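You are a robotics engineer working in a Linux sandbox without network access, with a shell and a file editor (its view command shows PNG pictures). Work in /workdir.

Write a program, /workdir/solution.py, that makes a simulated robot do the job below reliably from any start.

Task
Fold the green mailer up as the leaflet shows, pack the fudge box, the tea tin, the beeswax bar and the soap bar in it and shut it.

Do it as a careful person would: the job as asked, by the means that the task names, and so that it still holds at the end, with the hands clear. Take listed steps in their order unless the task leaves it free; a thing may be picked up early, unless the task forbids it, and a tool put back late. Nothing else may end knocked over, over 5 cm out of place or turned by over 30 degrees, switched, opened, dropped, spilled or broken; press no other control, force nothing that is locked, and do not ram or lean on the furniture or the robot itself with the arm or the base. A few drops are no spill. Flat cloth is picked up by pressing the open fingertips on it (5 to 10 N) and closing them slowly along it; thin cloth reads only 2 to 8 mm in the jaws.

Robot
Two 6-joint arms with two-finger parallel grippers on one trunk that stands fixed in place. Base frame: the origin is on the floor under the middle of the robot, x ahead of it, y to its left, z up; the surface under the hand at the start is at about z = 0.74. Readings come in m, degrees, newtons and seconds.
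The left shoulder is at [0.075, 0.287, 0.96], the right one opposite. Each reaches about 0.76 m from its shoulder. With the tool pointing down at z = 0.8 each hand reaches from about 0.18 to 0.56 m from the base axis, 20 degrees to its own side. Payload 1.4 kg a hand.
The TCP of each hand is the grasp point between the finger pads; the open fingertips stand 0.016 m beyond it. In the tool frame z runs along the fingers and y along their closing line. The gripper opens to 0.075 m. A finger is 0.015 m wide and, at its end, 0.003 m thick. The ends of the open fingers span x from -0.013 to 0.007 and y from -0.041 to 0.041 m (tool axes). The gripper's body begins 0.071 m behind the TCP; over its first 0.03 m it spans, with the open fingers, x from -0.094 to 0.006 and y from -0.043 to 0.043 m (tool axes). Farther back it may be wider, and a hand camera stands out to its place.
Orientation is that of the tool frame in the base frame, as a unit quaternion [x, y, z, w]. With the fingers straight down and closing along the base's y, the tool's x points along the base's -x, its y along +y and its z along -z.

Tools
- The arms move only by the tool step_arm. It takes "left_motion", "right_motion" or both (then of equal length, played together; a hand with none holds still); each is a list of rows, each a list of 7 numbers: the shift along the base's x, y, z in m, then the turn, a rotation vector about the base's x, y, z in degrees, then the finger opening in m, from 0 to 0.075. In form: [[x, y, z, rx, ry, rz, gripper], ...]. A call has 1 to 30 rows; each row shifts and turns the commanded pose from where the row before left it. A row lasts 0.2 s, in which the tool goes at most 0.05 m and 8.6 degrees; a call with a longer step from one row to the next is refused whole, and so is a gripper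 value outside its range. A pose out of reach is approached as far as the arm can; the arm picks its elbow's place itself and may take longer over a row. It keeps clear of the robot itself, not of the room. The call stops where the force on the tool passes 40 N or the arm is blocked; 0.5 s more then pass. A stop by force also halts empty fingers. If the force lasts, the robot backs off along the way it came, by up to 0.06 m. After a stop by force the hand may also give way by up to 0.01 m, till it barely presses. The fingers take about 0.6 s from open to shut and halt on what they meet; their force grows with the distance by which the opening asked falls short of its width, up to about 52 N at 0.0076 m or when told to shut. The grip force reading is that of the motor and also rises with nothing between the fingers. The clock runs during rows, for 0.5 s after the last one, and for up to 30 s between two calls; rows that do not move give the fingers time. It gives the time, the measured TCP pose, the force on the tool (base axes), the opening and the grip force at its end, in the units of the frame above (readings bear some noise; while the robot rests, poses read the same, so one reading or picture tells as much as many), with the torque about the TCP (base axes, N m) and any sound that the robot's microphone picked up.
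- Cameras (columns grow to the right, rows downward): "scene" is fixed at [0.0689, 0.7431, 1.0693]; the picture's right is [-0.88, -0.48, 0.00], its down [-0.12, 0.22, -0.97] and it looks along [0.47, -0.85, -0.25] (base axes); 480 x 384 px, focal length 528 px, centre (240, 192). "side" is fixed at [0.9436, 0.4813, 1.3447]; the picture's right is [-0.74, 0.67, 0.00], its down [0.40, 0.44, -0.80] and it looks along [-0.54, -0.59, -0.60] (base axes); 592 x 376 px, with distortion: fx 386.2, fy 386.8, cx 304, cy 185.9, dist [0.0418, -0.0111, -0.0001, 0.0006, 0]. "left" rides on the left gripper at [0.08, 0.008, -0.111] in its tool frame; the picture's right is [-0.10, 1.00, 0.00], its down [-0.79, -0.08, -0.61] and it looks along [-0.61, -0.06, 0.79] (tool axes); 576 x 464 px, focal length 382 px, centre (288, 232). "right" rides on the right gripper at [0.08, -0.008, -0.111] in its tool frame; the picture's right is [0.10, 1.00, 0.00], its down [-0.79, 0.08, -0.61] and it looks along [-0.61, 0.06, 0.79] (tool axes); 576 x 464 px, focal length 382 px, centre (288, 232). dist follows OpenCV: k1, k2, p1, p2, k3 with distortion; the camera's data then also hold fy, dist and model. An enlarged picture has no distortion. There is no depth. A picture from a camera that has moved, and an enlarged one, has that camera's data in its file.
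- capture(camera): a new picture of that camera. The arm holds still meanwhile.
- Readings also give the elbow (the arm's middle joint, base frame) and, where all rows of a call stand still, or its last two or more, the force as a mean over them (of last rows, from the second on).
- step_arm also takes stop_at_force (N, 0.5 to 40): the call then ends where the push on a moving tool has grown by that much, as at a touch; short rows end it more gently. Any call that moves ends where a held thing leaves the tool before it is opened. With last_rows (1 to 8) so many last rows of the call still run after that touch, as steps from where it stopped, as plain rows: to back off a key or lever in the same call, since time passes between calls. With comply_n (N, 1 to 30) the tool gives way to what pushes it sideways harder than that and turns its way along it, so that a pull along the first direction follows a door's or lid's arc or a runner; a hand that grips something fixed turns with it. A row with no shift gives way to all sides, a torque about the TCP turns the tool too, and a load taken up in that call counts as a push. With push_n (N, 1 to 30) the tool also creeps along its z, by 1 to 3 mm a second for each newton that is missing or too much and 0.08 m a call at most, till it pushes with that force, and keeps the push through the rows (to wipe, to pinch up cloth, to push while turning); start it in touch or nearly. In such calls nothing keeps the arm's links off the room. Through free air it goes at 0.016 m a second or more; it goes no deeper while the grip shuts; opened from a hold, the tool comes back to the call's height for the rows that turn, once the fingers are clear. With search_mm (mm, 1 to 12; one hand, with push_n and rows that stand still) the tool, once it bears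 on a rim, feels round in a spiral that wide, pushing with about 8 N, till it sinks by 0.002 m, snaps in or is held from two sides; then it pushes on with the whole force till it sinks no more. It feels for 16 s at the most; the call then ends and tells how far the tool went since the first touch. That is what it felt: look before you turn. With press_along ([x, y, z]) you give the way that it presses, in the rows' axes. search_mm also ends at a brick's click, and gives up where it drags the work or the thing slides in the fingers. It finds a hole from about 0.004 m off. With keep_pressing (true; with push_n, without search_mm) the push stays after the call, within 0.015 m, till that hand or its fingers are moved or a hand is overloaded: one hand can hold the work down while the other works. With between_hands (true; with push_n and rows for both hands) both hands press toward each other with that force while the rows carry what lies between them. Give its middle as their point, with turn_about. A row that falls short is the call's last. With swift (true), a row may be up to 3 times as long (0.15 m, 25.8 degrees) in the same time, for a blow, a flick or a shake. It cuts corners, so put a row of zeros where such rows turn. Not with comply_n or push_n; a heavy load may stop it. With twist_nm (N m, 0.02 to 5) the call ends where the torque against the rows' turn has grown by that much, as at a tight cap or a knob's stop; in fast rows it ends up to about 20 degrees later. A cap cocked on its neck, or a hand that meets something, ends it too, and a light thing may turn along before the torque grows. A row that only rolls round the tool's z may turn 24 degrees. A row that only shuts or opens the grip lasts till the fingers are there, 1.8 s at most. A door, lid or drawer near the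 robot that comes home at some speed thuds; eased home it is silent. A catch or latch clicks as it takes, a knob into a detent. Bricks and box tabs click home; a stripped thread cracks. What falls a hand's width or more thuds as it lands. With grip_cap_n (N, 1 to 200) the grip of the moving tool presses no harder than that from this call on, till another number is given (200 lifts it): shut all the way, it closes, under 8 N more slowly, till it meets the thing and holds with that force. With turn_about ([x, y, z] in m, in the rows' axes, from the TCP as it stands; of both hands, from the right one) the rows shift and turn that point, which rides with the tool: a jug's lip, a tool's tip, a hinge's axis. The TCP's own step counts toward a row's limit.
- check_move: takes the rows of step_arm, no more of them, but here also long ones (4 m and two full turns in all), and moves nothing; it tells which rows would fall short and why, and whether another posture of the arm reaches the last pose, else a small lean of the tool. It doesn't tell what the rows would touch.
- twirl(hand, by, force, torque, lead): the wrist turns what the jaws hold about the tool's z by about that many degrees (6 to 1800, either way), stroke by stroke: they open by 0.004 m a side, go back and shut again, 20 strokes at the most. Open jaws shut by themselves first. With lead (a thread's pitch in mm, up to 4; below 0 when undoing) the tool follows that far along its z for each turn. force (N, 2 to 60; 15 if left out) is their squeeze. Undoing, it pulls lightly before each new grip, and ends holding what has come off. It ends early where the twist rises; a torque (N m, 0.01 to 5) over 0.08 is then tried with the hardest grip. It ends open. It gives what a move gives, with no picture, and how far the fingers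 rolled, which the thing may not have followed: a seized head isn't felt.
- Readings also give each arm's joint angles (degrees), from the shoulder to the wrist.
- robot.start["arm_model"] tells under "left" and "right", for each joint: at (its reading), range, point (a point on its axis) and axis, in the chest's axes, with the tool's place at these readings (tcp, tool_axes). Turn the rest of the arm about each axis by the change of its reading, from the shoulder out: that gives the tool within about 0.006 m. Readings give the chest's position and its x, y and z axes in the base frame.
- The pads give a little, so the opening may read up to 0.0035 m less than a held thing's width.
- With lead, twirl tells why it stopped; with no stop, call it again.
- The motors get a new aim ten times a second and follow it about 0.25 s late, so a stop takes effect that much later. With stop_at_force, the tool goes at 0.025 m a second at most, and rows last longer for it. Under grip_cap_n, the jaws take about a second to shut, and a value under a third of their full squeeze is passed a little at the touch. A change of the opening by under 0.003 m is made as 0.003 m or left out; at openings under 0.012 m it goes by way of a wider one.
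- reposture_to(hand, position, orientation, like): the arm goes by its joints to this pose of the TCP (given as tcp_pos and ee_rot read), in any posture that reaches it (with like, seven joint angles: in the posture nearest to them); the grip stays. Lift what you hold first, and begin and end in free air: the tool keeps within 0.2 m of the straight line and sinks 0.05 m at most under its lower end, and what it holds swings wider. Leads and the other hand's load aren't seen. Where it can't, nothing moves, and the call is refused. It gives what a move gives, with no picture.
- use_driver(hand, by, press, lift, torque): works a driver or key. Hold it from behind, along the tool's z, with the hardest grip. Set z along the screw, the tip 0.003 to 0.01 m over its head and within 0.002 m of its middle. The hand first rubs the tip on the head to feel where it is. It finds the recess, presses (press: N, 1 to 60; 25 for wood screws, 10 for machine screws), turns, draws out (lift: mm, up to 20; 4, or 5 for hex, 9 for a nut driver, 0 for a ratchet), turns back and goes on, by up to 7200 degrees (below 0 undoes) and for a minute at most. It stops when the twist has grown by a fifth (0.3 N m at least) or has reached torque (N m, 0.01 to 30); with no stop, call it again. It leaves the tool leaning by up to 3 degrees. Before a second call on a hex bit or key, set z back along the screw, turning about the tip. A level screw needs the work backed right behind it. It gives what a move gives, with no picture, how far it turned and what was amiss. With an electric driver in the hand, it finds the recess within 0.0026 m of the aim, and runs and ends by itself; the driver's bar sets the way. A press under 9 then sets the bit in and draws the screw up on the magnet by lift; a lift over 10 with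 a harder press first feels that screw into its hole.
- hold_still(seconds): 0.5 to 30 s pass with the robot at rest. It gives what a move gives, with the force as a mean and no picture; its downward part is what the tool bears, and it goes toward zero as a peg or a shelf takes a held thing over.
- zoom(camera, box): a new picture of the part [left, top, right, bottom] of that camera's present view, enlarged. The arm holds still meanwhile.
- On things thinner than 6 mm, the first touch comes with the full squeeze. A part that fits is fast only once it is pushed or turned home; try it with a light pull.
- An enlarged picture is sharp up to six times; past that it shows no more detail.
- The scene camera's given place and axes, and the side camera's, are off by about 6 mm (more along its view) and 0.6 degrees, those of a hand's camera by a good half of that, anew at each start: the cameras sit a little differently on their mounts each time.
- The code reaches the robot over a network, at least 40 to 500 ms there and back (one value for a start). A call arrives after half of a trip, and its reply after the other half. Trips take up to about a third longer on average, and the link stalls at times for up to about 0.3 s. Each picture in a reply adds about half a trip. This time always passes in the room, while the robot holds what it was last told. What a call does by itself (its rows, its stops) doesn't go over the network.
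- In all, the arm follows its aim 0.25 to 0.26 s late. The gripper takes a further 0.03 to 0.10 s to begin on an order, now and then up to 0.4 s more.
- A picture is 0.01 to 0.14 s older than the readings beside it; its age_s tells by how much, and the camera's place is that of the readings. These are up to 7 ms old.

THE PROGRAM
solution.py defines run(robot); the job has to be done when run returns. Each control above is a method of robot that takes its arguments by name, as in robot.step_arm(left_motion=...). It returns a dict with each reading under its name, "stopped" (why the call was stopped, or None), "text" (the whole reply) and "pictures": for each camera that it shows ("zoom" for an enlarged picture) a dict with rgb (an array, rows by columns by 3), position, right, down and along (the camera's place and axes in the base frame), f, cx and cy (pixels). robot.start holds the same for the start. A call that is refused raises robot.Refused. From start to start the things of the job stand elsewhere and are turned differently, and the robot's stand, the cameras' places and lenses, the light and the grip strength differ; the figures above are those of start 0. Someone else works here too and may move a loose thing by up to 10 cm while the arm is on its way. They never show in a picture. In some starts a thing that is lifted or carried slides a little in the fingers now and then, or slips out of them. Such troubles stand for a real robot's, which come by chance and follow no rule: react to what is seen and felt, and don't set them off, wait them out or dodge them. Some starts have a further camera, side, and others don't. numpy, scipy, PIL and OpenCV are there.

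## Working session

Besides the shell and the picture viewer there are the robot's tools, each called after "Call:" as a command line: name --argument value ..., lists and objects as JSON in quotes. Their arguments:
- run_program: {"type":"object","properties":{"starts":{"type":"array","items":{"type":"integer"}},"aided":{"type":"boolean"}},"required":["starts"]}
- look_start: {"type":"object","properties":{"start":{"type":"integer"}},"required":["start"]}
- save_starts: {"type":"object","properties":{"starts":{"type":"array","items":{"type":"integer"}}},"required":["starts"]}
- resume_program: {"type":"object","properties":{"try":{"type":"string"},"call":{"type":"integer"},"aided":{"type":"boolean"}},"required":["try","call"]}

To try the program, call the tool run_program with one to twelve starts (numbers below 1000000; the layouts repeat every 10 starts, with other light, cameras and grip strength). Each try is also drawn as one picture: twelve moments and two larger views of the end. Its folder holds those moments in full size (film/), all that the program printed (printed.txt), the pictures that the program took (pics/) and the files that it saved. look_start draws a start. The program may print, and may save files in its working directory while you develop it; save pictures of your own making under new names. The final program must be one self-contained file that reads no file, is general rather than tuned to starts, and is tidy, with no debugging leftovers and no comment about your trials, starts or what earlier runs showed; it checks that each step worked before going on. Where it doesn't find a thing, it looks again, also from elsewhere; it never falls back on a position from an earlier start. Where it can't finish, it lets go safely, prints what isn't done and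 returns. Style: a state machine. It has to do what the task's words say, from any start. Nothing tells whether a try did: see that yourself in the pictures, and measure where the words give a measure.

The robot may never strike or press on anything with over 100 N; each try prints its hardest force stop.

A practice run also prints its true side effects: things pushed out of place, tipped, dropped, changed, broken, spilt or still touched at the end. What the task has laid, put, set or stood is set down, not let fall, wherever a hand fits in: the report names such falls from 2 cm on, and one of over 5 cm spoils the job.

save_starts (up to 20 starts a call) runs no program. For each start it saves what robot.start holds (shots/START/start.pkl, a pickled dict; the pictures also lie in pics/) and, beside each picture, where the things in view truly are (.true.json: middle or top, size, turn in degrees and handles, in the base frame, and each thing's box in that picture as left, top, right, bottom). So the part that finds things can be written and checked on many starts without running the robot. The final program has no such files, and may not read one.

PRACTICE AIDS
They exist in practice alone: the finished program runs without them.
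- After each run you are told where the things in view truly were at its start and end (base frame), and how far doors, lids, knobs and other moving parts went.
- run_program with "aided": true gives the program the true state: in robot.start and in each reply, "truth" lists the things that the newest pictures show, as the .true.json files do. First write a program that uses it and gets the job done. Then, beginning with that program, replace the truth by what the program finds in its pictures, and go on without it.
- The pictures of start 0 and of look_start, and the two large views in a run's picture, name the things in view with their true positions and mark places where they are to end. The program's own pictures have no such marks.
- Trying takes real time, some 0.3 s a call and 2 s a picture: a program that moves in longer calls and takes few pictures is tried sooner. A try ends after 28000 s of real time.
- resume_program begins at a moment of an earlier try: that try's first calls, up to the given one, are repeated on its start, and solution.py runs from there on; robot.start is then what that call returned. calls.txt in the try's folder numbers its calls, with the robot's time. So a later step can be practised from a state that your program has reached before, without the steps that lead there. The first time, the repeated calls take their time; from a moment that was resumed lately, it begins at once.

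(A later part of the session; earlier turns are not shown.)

```bash
cd /workdir/dev; cat j_lid.py l_job.py z_dev.py
```

```text
# ---------------------------------------------------------------- the lid

class Closer(Folder):
    def tuck_pinch(self, arm, tuck, lid, grip, down=0.0, most=0):
        mailer = self.mailer.rocked(0).bent({"lid": lid, "tuck": tuck})
        flap, moment = mailer.flap("tuck"), resistance("tuck", tuck, most) / 2 * (down > 0)
        frame = flap @ Frame((-arm.side * 0.062, 0.036, 0), turn(X, -90) @ aim(90 - 90 * arm.side, 55))
        stop = loaded(frame, grip, mailer.frame.axes @ vec(0, max(moment - 0.1, 0) / 0.13, -down), [(flap, moment)])
        stop.mailer = mailer
        return stop

    def start_tuck(self):
        """Pinch the tuck flap and bend it forward, pressing down the lid so that the box stays put."""
        rig, arms, lid = self.rig, self.rig.arms.values(), self.mailer.angles["lid"]
        rig.pinch({arm: self.tuck_pinch(arm, 0, lid, 0.04) for arm in arms}, 0.02, 0.035, 0)
        for way in ([(8, 4), (20, 7)], [(35, 8), (50, 9)], [(70, 10)], [(85, 11)], [(98, 12)]):
            rig.move({arm: [self.tuck_pinch(arm, tuck, -3, SHUT, down) for tuck, down in way] for arm in arms}, 0.08, rest=2)
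        rig.move({arm: [self.tuck_pinch(arm, tuck, -1, SHUT, down, 98) for tuck, down in ((80, 8), (65, 4), (52, 0.1))] for arm in arms}, 0.08, rest=2)
        self.mailer = self.mailer.bent({"lid": 0, "tuck": 52})
        self.drop_ears()

    def straddling(self, name, angle, along, reach, bank, heading, lean, off=0.0, clear=0.0, force=0.0, down=0.0):
        """One fingertip on a lid flap's outer face, the other behind the lid."""
        mailer = self.mailer.rocked(0).bent({name: angle})
        flap, flush = mailer.flap(name), mailer.flap(name, 0)
        axes, push = flush.axes @ turn(X, -90 - bank), force * flap.axes[:, 2]
        tip = flap @ vec(along * MM, reach * MM, -CARD / 2 - off * MM)
        gap = max((flush.inverse() @ tip)[2] + CARD / 2 + clear * MM, 0) / np.cos(np.radians(bank))
        frame = Frame(tip - gap / 2 * (flush.axes @ turn(X, -bank))[:, 2], axes @ aim(heading, lean))
        stop = Stop(frame, gap, push - down * Z, np.cross(tip - frame.origin, push))
        stop.mailer = mailer
        return stop

    def wing_pinch(self, arm, angle, grip=SHUT, up=0.06):
        mailer = self.mailer.rocked(0).bent({arm.name + " wing": angle})
        stop = Stop(mailer.flap(arm.name + " wing") @ Frame((up, 0.033, 0), turn(X, -90) @ aim(0, -22)), grip)
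        stop.mailer = mailer
        return stop

    def start_wings(self, most=92):
        """Pinch both wings and turn them forward."""
        rig, arms, rest = self.rig, self.rig.arms.values(), springback(most)

        def turned(arm, angle, before=0):
            flap = self.mailer.rocked(0).flap(arm.name + " wing", angle)
            return loaded(self.wing_pinch(arm, angle).frame, SHUT, -1.5 * Z, [(flap, resistance("wing", angle, before))])

        rig.pinch({arm: self.wing_pinch(arm, self.mailer.angles[arm.name + " wing"], 0.04) for arm in arms}, rise=0)
        for angles in ((10, 30), (45, 60), (76, most)):
            rig.move({arm: [turned(arm, angle) for angle in angles] for arm in arms}, 0.1, rest=2)
        rig.move({arm: [turned(arm, angle, most) for angle in (76, 60, rest)] for arm in arms}, 0.1, rest=2)
        self.mailer = self.mailer.bent({arm.name + " wing": rest for arm in arms})
        rig.move({arm: self.wing_pinch(arm, rest, 0.03) for arm in arms}, 0.05, rest=3)
        rig.move({arm: withdrawn(self.wing_pinch(arm, rest, 0.03), 0.07) for arm in arms}, 0.12, rest=0)

    def finish_wings(self, most=156):
        """Push both wings inward at once, and squeeze them toward the lid so that they spring back to square."""
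        rig, arms = self.rig, self.rig.arms.values()

        def at(*poses):
            return {arm: [self.straddling(arm.name + " wing", angle, 72, reach, bank, 180, 35, *rest)
                          for angle, reach, bank, *rest in poses] for arm in arms}

        now = min(self.mailer.angles[arm.name + " wing"] for arm in arms)
        rig.travel({arm: way[0] for arm, way in at((now, 75, 8, 30, 8)).items()})
        rig.move(at((now, 40, 13, 10, 8)), 0.1, rest=2)
        rig.settle(*arms, within=0.003)
        for poses in ([(now, 42, 15, 1, 8), (65, 42, 18, 2, 6, 1)], [(82, 42, 20, 2, 5, 2)], [(100, 42, 20, 2, 3, 3)],
                      [(120, 43, 18, 1, 0, 2)], [(140, 45, 12, 0, 0, 1)], [(most, 46, 3, 0, -1)]):
            rig.move(at(*poses), 0.06, rest=2)
        rig.move(at((140, 45, 12, 0, 2), (115, 43, 18, 2, 4), (90, 42, 18, 4, 6), (85, 42, 14, 14, 8)), 0.08)
        rig.move(at((85, 42, 8, 55, 8)), 0.12, rest=0)
        self.mailer = self.mailer.bent({arm.name + " wing": springback(most) for arm in arms})

    def shut_lid(self):
        """Push the tuck flap in while the lid swings, squeeze it, and guide it behind the front wall.

        The flap is bent no further than needed, since it is its spring that holds the lid shut.
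        """
        rig, arm, start = self.rig, self.rig.right, self.mailer
        lid, tuck = start.angles["lid"], start.angles["tuck"]

        def corner(lid, tuck=113, reach=29, bank=28, off=0.0, clear=0.0, force=0.0, down=2.5):
            self.mailer = start.bent({"lid": lid})
            return self.straddling("tuck", tuck, 20, reach, bank, 180, np.interp(lid, [5, 30], [52, 42]), off, clear, force, down)

        def pushed(lid_share, tuck_share, *pose):
            return corner(lid + lid_share * max(44 - lid, 8), tuck + tuck_share * (113 - tuck), *pose)

        rig.travel({arm: raised(corner(lid, tuck, 36, 12, 12, 8, 0, 0), 0.03)})
        rig.move({arm: corner(lid, tuck, 36, 15, 10, 8, 0, 0)}, 0.1, rest=2)
        rig.settle(arm, within=0.002)
        for way in ([(0, 0, 36, 16, 0, 8, 0, 1), (0.3, 0.1, 36, 18, 0, 8, 0, 1.5)], [(0.58, 0.27, 35, 20, 0, 7, 1, 2)],
                    [(0.78, 0.5, 33, 22, 0, 5, 2, 2)], [(0.92, 0.76, 31, 25, 0, 2, 2, 2.5)], [(1, 1)]):
            rig.move({arm: [pushed(*pose) for pose in way]}, 0.06, rest=2)
        for angle in (52, 59, 65, 71):
            if angle > self.mailer.angles["lid"]:
                rig.move({arm: corner(angle)}, 0.06, rest=2)
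        if (arm.tip.origin - arm.goal.origin)[2] > 0.012:
            raise Trouble("a flap has caught on a wall")
        self.mailer = start
        rig.move({arm: [self.on_lid(73, 45, 0.04, 4), self.on_lid(74, 65, 0.04, 4), self.on_lid(75, 78, 0.03, 4)]}, 0.06, rest=2)
        self.press_home()

    def on_lid(self, lid, bank, gap, down):
        """One fingertip on the lid near its front edge."""
        mailer = self.mailer.rocked(0).bent({"lid": lid, "tuck": 95})
        flush = mailer.flap("tuck", 0)
        axes, tip = flush.axes @ turn(X, -90 - bank), flush @ vec(0.02, -0.027, -CARD / 2)
        stop = Stop(Frame(tip + gap / 2 * (flush.axes @ turn(X, -bank))[:, 2], axes @ aim(180, 42)), gap, -down * Z)
        stop.mailer = mailer
        return stop

    def press_home(self):
        rig, arm = self.rig, self.rig.right
        for lid, down in ((80, 5), (85, 7), (90, 12), (90, 18)):
            rig.move({arm: self.on_lid(lid, lid + 6, 0.014, down)}, 0.05, rest=2)
        clear = self.on_lid(86, 92, 0.014, 0)
        rig.move({arm: [self.on_lid(90, 96, 0.014, 0), clear]}, 0.05, rest=2)
        rig.move({arm: raised(clear, 0.08)}, 0.1, rest=0)
        self.mailer = self.mailer.bent({"lid": 90, "tuck": 90})

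    def press_lid(self):
        """Press down a lid whose flaps are in the box already."""
        over = self.on_lid(75, 81, 0.014, 0)
        self.rig.travel({self.rig.right: raised(over, 0.05)})
        self.rig.move({self.rig.right: over}, 0.08)
        self.press_home()


# ---------------------------------------------------------------- the job

EARS = [f"{hand} {wall} ear" for hand in ("right", "left") for wall in ("back", "front")]
WALLS, SIDE_WALLS, WINGS = ["front", "back"], ["right outer", "left outer"], ["left wing", "right wing"]
DOUBTS = {"start_front": WALLS, "raise_front": WALLS, "raise_back": WALLS, "fold_ears": EARS,
          "roll_sides": SIDE_WALLS + WALLS, "pack": [], "start_tuck": ["tuck"],
          "start_wings": WINGS, "finish_wings": WINGS, "shut_lid": ["lid"]}
PATIENCE = {"clear_table": 24, "place_blank": 16, "fold_ears": 8, "roll_sides": 10, "pack": 20}


class Job:
    """The state machine. A state looks whether its aim is met and names the next one; if not, it works and stays."""

    def __init__(self, robot):
        rig = self.rig = Rig(robot)
        self.survey, self.shover, self.packer, self.folder = Survey(rig), Shover(rig), Packer(rig), Closer(rig)
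        self.state, self.visits, self.shaken = "wake", Counter(), False

    @property
    def angles(self):
        return self.folder.mailer.angles

    def run(self):
        while self.state != "done" and self.visits[self.state] < PATIENCE.get(self.state, 5):
            self.visits[self.state] += 1
            self.step()
        if self.state != "done":
            with suppress(Trouble, self.rig.robot.Refused):
                self.let_go()
            print(f"Not done: gave up at '{self.state.replace('_', ' ')}'; that step and all later ones remain.")

    def step(self):
        try:
            if self.shaken:
                self.recover()
            self.state = getattr(self, self.state)()
        except (Trouble, self.rig.robot.Refused) as trouble:
            print(f"{self.state.replace('_', ' ')}: {trouble}")
            self.shaken = True

    def let_go(self):
        self.packer.give_up_hold()
        self.rig.back_off()
        self.wake()

    def recover(self):
        """After trouble: let go safely, stand back and look at the mailer anew."""
        self.let_go()
        if self.state in DOUBTS:
            self.folder.observe(DOUBTS[self.state], (*SIDE, "scene"), rocking=self.state in ("start_front", "raise_front"))
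        self.shaken = False

    def square_up(self, place):
        """Bring the mailer back before the robot if it has strayed; tells whether it had."""
        miss = self.folder.mailer.frame.minus(place)
        if abs(miss[0]) < 0.011 and abs(miss[1]) < 0.02 and abs(miss[5]) < 0.08:
            return False
        self.folder.square_up(place)
        self.folder.survey()
        return True

    def look_at_blank(self):
        """Find the flat blank in the scene camera's and both hands' pictures."""
        rig, arms = self.rig, self.rig.arms.values()
        self.folder.stand_back()
        views = {"scene": rig.watch("scene")} | {arm.name: rig.look(arm) for arm in arms}
        for name, view in views.items():
            if not self.survey.count(name):
                view.spread = np.repeat([0.02, 0.06] if name in SIDE else [0.01, 0.012], 3)
        rough, _ = search_blank(views.values())
        mailer, shares, _ = fit(list(views.values()), rough, (0.03, 0.03, 1e-6, 1e-6, 1e-6, 0.2), scales=(45,) + COARSE)
        self.folder.confirm_sight(max(shares) > 0.4)
        self.folder.mailer = mailer
        return views

    def wake(self):
        self.folder.stand_back()
        for arm in self.rig.arms.values():
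            self.rig.resume(arm, 0)
        return "calibrate"

    def calibrate(self):
        if min(map(self.survey.count, SIDE)) >= 4:
            return "find_goods"
        views = self.look_at_blank()
        self.survey.begin(self.folder.mailer)
        for name, view in views.items():
            self.survey.add(name, view)
        self.survey.solve()
        self.survey.tour(SURVEY_POSES[:5])
        self.folder.mailer = self.survey.solve()
        return "calibrate"

    def find_goods(self):
        missing = [good for good in self.packer.goods if not good.frame]
        if not missing:
            return "clear_table"
        self.packer.scan(missing)
        return "find_goods"

    def clear_table(self):
        packer = self.packer
        missing = [good for good in packer.goods if not good.frame]
        if missing:
            packer.scan(missing)
            return "clear_table"
        astray = [good for good in packer.goods if not packer.is_parked(good)]
        if not astray:
            return "place_blank"
        packer.park(min(astray, key=lambda good: good.frame.origin[0]))
        return "clear_table"

    def place_blank(self):
        self.look_at_blank()
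        frame = self.folder.mailer.frame
        miss = frame.minus(WORKPLACE.shifted(0.008 * X))
        if np.linalg.norm(miss[:2]) < 0.015 and abs(miss[5]) < 0.06:
            return "recalibrate"
        obstacles = [flat(good.frame.origin) for good in self.packer.goods]
        self.shover.shove(frame, self.shover.plan(frame, WORKPLACE.shifted(0.008 * X), obstacles))
        return "place_blank"

    def recalibrate(self):
        self.survey.begin(self.folder.mailer)
        self.survey.add("scene", self.rig.watch("scene", self.folder.mailer.corners()))
        self.survey.tour(SURVEY_POSES[4:])
        self.folder.mailer = self.survey.solve()
        return "start_front"

    def start_front(self):
        if self.angles["front"] > 50:
            return "raise_front"
        if np.linalg.norm(self.folder.mailer.rocked(0).frame.minus(WORKPLACE) * [1, 1, 0, 0, 0, 0.2]) > 0.045:
            return "place_blank"
        self.folder.start_front()
        self.folder.survey(("front", "back"), rocking=True)
        return "start_front"

    def raise_front(self):
        if self.angles["front"] > 80:
            return "raise_back"
        self.folder.raise_front()
        self.folder.survey(("front", "back"), rocking=True)
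        return "raise_front"

    def raise_back(self):
        if self.angles["back"] > 68:
            return "fold_ears"
        self.square_up(NEAR_PLACE)
        self.folder.raise_back()
        self.folder.survey(("back",))
        return "raise_back"

    def fold_ears(self):
        open_ears = [name for name in EARS if self.angles[name] < 68]
        if not open_ears:
            return "roll_sides"
        hand = open_ears[0].split()[0]
        self.square_up(WORKPLACE)
        self.folder.fold_ears(self.rig.arms[hand], [name.split()[1] for name in open_ears if hand in name])
        self.folder.survey([name for name in EARS if hand in name])
        return "fold_ears"

    def roll_sides(self):
        loose = [name for name in SIDE_WALLS if name not in self.folder.locked]
        if not loose:
            return "pack"
        self.square_up(WORKPLACE.shifted(0.006 * X))
        self.folder.roll_side(self.rig.arms[loose[0].split()[0]])
        self.folder.survey((loose[0], *WALLS))
        return "roll_sides"

    def pack(self):
        packer = self.packer
        self.square_up(LID_PLACE)
        packer.inspect(self.folder.survey(), self.folder.mailer)
        mailer = self.folder.mailer
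        askew = [good for good in packer.goods if good.packed and good.frame and good.nudges < 2 and packer.is_askew(good, mailer)]
        waiting = [good for good in packer.goods if not good.packed]
        if askew:
            packer.nudge(askew[0], mailer)
        elif not waiting:
            return "start_tuck"
        elif not waiting[0].frame:
            packer.scan(waiting[:1])
        elif packer.can_pack(waiting[0]):
            packer.pack(waiting[0], mailer)
        else:
            packer.park(waiting[0])
        return "pack"

    def start_tuck(self):
        if self.angles["tuck"] > 40:
            return "start_wings"
        self.square_up(LID_PLACE)
        self.folder.start_tuck()
        self.folder.survey(("tuck",), cameras=(*SIDE, "scene"))
        return "start_tuck"

    def start_wings(self):
        if min(self.angles[hand + " wing"] for hand in SIDE) > 35:
            return "finish_wings"
        self.square_up(LID_PLACE)
        self.folder.start_wings()
        self.folder.survey(("left wing", "right wing"))
        return "start_wings"

    def finish_wings(self):
        if min(self.angles[hand + " wing"] for hand in SIDE) > 76:
            return "shut_lid"
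        self.square_up(LID_PLACE)
        self.folder.finish_wings()
        self.folder.survey(("left wing", "right wing"))
        return "finish_wings"

    def shut_lid(self):
        if self.angles["lid"] > 86:
            return "done"
        self.square_up(LID_PLACE)
        self.folder.press_lid() if self.angles["lid"] > 72 else self.folder.shut_lid()
        self.folder.survey(("lid",), cameras=(*SIDE, "scene"))
        return "shut_lid"


def run(robot):
    Job(robot).run()


# ---------------------------------------------------------------- development aids
import pickle, os, time, traceback, io, glob
np.set_printoptions(precision=1, suppress=True, linewidth=200)
LOG = open('log.txt', 'w')
def P(*a): _print(*[np.round(x, 2) if isinstance(x, float) else x for x in a], file=LOG, flush=True)
import builtins; _print = builtins.print
def print(*a): P('!!', *[x[:70] for x in a])
SPY=[None]
class Spy:
    job = None
    def __init__(s, robot, n=0): s.robot, s.n, s.start, s.Refused, s.last, s.T = robot, n, robot.start, robot.Refused, robot.start, {}; s.note(robot.start); SPY[0]=s
    def note(s, r):
        for t in r.get('truth') or ():
            o = s.T.get(t['name']); s.T[t['name']] = t
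            if o and s.job and 'now' not in t and 'centre' in t and 'inside' not in t['name']:
                d = np.linalg.norm(vec(*t['centre']) - o['centre']); h = s.job.packer.holding
                f = sys._getframe(); names = set()
                while f: names.add(f.f_code.co_name); f = f.f_back
                own = names & ({'shove', 'lift_front', 'fold_front', 'overfold', 'raise_side', 'square_up'} if 'mailer' in t['name'] else {'draw_in', 'put', 'square_up', 'nudge'})
                if d > 0.018 and not own and not (h and h[0].name == t['name']) and not any(g.packed and g.name == t['name'] for g in s.job.packer.goods): P(f"   [{s.n}] JUMP {t['name']} {d*1000:.0f} {t['yaw']-o['yaw']:.0f}", *(names & {'travel','hover','pinch','hold','tour','scan','release'}))
    def __getattr__(s, name):
        def call(**k):
            s.n += 1; r = getattr(s.robot, name)(**k); s.last = r; s.note(r)
            extra = [l for l in r['text'].split('\n') if not l.startswith(('left_', 'right_', 'time_s', 'chest', 'truth', 'stops so far')) and 'joints allow' not in l]
            if extra and name not in ('zoom', 'capture') and extra!=['stopped: None']: P('   [%d]' % s.n, ' | '.join(extra)[:300].replace('; the commanded pose is now the measured one',' (reset)').replace(' (the readings are from after the stop)',''), *([r.get('left_ft_force'), r.get('right_ft_force')] if r.get('stopped') else []))
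            return r
        return call
def short(k): return k.replace('right ','R').replace('left ','L').replace('front ear','fE').replace('back ear','bE')
def true_mailer(spy):
    return spy.T['green mailer'], {n[13:].replace('lid wing', 'wing').replace('wall top', 'top').replace(' wall', '').replace(' flap', ''): t['now'] for n, t in spy.T.items() if 'now' in t}
def now_angles(spy): return {n[13:].replace('lid wing', 'wing').replace('wall top', 'top').replace(' wall', '').replace(' flap', ''): t['now'] for t in spy.last.get('truth') or () for n in [t['name']] if 'now' in t}
def T(spy, tag=''):
    if 'green mailer' in spy.T:
        m = spy.T['green mailer']; P('  [%d]' % spy.n, tag, '|', *[round(c*1000) for c in m['centre']], m['yaw'], f"t{m['tilt']}" if m['tilt'] else '', ' '.join(f"{short(k)}={v:.0f}" for k, v in now_angles(spy).items() if abs(v) > 1.5))
    else: P('  [%d]' % spy.n, tag)
def overlay(view, mailer, name):
    im = view.rgb.copy(); im[view.hidden > 0] = im[view.hidden > 0] * 0.8 + 30
    for x, y in view.project(mailer.visible_edges(view.frame.origin)[0]):
        if abs(x) < 2000 and abs(y) < 2000: cv2.circle(im, (int(x), int(y)), 0, (255, 0, 255), -1)
    cv2.imwrite(name + '.png', im[..., ::-1])
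class _Pk(pickle.Pickler):
    def persistent_id(s, o):
        if isinstance(o, type) and globals().get(o.__name__) is o and o.__module__ == Frame.__module__: return o.__name__
        if isinstance(o, Spy) or type(o).__name__ == 'function' and o.__name__ in ('<lambda>', 'yellow', 'azure', 'white', 'crimson'): return 'SPY'
    def reducer_override(s, o):
        if type(o).__module__ == Frame.__module__ and globals().get(type(o).__name__) is type(o): return object.__new__, (type(o),), {k:v for k,v in o.__dict__.items() if k not in ('tones','wood','green_edges','glare')}
        return NotImplemented
class _Un(pickle.Unpickler):
    def persistent_load(s, n): return globals()[n]
def dump(o, name): _Pk(open(name + '.pkl', 'wb')).dump(o)
def load(path): return _Un(open(glob.glob('/workdir/runs/' + path + '.pkl')[0], 'rb')).load()
def state(arm, M=None):
    t, g = arm.tip, arm.goal
    if M is not None: t, g = M.inverse() @ t, M.inverse() @ g
    return f'{arm.name[0]} {t.origin * 1000} m{np.round(t.minus(g)[:3] * 1000).astype(int)} r{np.degrees(np.linalg.norm(t.minus(g)[3:])):.0f} g{arm.gap * 1000:.1f}'
def wrapped(cls, name):
    def deco(f):
        old = getattr(cls, name); setattr(cls, name, lambda *a, **k: f(old, *a, **k))
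    return deco
import sys
def where():
    f = sys._getframe(3); return f'{f.f_code.co_name}'
@wrapped(Rig, 'move')
def _(old, rig, ways, *a, **k):
    old(rig, ways, *a, **k); spy = rig.robot; m = spy.job.folder.mailer
    if m: M = m.rocked(0).frame; T(spy, '.' + where() + ' ' + ' ; '.join(state(a, M) + (f" P{np.round(M.axes.T@a.push).astype(int)}" if a.load.any() else '') + f" F{np.linalg.norm(spy.last[a.name+'_ft_force']):.0f}" for a in ways))
@wrapped(Rig, 'travel')
def _(old, rig, ways, *a, **k):
    old(rig, ways, *a, **k); T(rig.robot, '.' + where() + ' travel ' + ''.join(a.name[0] for a in ways))
_refit = refit
def refit(views, mailer, *a, **k):
    t0 = time.process_time(); res = _refit(views, mailer, *a, **k); _, sh, m = res; spy = SPY[0]; A = now_angles(spy)
    tm = spy.T.get('green mailer'); err = '' if not tm else f"err {np.round(m.frame.origin[:2]*1000-vec(*tm['centre'][:2])*1000).astype(int)} {wrap(m.frame.yaw-tm['yaw']):.0f}"
    P(' see', *np.round(m.frame.origin[:2]*1000).astype(int), f'{m.frame.yaw:.0f} t{np.degrees(np.arccos(m.frame.axes[2,2])):.0f} {err} sh {sh:.2f}', ' '.join(f"{short(k)}={v:.0f}" + (f"({A[k]:.0f})" if k in A and abs(A[k]-v) > 3 else '') for k, v in m.angles.items() if abs(v) > 4 or abs(A.get(k, 0)) > 9))
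    dump((views, mailer, a, k, A), f'v_{spy.n}')
    for i, v in enumerate(views): overlay(v, m, f'o_{spy.n}_{i}')
    return res
def good_err(g, f):
    t = SPY[0].T.get(g.name)
    if f is None: return f'{g.name[:4]} none'
    return f"{g.name[:4]} {np.round(f.origin[:2]*1000).astype(int)} {f.yaw:.0f}" + (f" e{np.round((f.origin[:2]-t['centre'][:2])*1000).astype(int)} {(f.yaw-t['yaw']+90)%180-90:.0f}" if t else '')
_bare = bare_table
def bare_table(views): dump((views, SPY[0].T), f'scan_{SPY[0].n}'); return _bare(views)
@wrapped(Packer, 'scan')
def _(old, p, goods): old(p, goods); P(' scan', *[good_err(g, g.frame) + ';' for g in goods])
@wrapped(Good, 'locate')
def _(old, g, view, frame, reach, spin):
    f, c = old(g, view, frame, reach, spin); free=0
    if spin < 90 and SPY[0] and reach < .021:
        d = (frame.inverse() @ f).minus(Frame()); P(' loc', good_err(g, f), f'c{c:.2f} d{np.round(d[:2]*1000).astype(int)}'); dump((view, frame, reach, spin, free, g.name), f'g_{SPY[0].n}')
    return f, c
@wrapped(Packer, 'put')
def _(old, p, frame, slide=0.):
    g = p.holding[0]; old(p, frame, slide); frame = frame.shifted(slide); t = SPY[0].T.get(g.name); P(' put', good_err(g, frame), t and f"t{t['tilt']}")
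@wrapped(Packer, 'inspect')
def _(old, p, views, m):
    old(p, views, m)
    if not SPY[0]: return
    T = SPY[0].T; tm = T.get('green mailer'); out = []
    for g in p.goods:
        if g.packed:
            t = T.get(g.name); tr = np.round(Frame(tm['centre'], turn(Z, tm['yaw'])).inverse() @ t['centre'] * 1000).astype(int) if t and tm else ''
            out.append(f"{g.name[:4]} " + (f"{np.round((m.frame.inverse() @ g.frame.origin)[:2] * 1000).astype(int)} {(g.frame.yaw - m.frame.yaw) % 180:.0f}" if g.frame else 'none') + f" ({tr});")
    if out: P(' put inside', *out)
@wrapped(Survey, 'add')
def _(old, s, name, view, *a):
    f0 = view.frame; ok = old(s, name, view, *a); s.__dict__.setdefault('note', []).append(name[0] + (f'{np.linalg.norm((view.frame@Frame((0,0,.2))).minus(f0@Frame((0,0,.2)))[:3])*1000:.0f}' if ok else '-')); return ok
@wrapped(Survey, 'tour')
def _(old, s, poses): old(s, poses); P(' tour', *s.note); s.note = []
@wrapped(Job, 'look_at_blank')
def _(old, j, *a):
    v = old(j, *a); f = j.folder.mailer.frame; T(SPY[0], f'blank {np.round(f.origin[:2]*1000).astype(int)} {f.yaw:.0f}'); return v
@wrapped(Job, 'step')
def _(old, j):
    spy = j.rig.robot
    if getattr(j, 'lastn', -1) != spy.n or True: dump((j, spy.T), f'c_{spy.n}')
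    if j.state in STOP or j.state in DOUBTS and j.visits[j.state] > (TRIES if j.state not in PATIENCE else PATIENCE[j.state] * 3 // 4): P("STOPPED at", j.state); j.state = "done"; return
    if getattr(j, 'lastn', -1) != spy.n: P(f"== {j.state} @{spy.n}")
    j.lastn = spy.n; st = j.state; old(j)
    if j.state != st: j.lastn = -1
    if j.state == 'done' and spy.T: 
        m = spy.T['green mailer']; M = Frame(m['centre'], turn(Z, m['yaw'])); P('END', *[f"{n[:4]} {np.round((M.inverse()@t['centre'])*1000).astype(int)} t{t['tilt']};" for n, t in spy.T.items() if 'mailer' not in n and 'centre' in t], {short(k): round(v) for k, v in true_mailer(spy)[1].items()})
STOP = (); RESUME = None; TRIES = 3
def run(robot):
    try:
        if RESUME and robot.start['time_s'] > 1:
            job, TT = load(RESUME[0] + '/c_%d' % RESUME[1]); spy = job.rig.robot = Spy(robot, RESUME[1]); spy.T = TT | spy.T
            for g, h in zip(job.packer.goods, list_goods()): g.tint, g.slot, g.lean, g.slide = h.tint, h.slot, h.lean, h.slide; g.__dict__.setdefault('nudges', 0)
            job.packer.__dict__.setdefault('hand', 1); job.folder.__dict__.setdefault('vain_looks', 0); job.folder.__dict__.setdefault('locked', {h+' outer' for h in getattr(job,'locked',())})
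            job.visits[job.state] -= 1
            if 'patch' in globals(): patch(job)
        else: spy = Spy(robot); job = Job(spy)
        spy.job = job; job.run()
    except Exception: P('CRASH', " < ".join(l.strip().split(', line ')[-1] for l in traceback.format_exc().split("\n") if l.strip().startswith("File"))[-300:]); P(traceback.format_exc().split("\n")[-2][:200])
```

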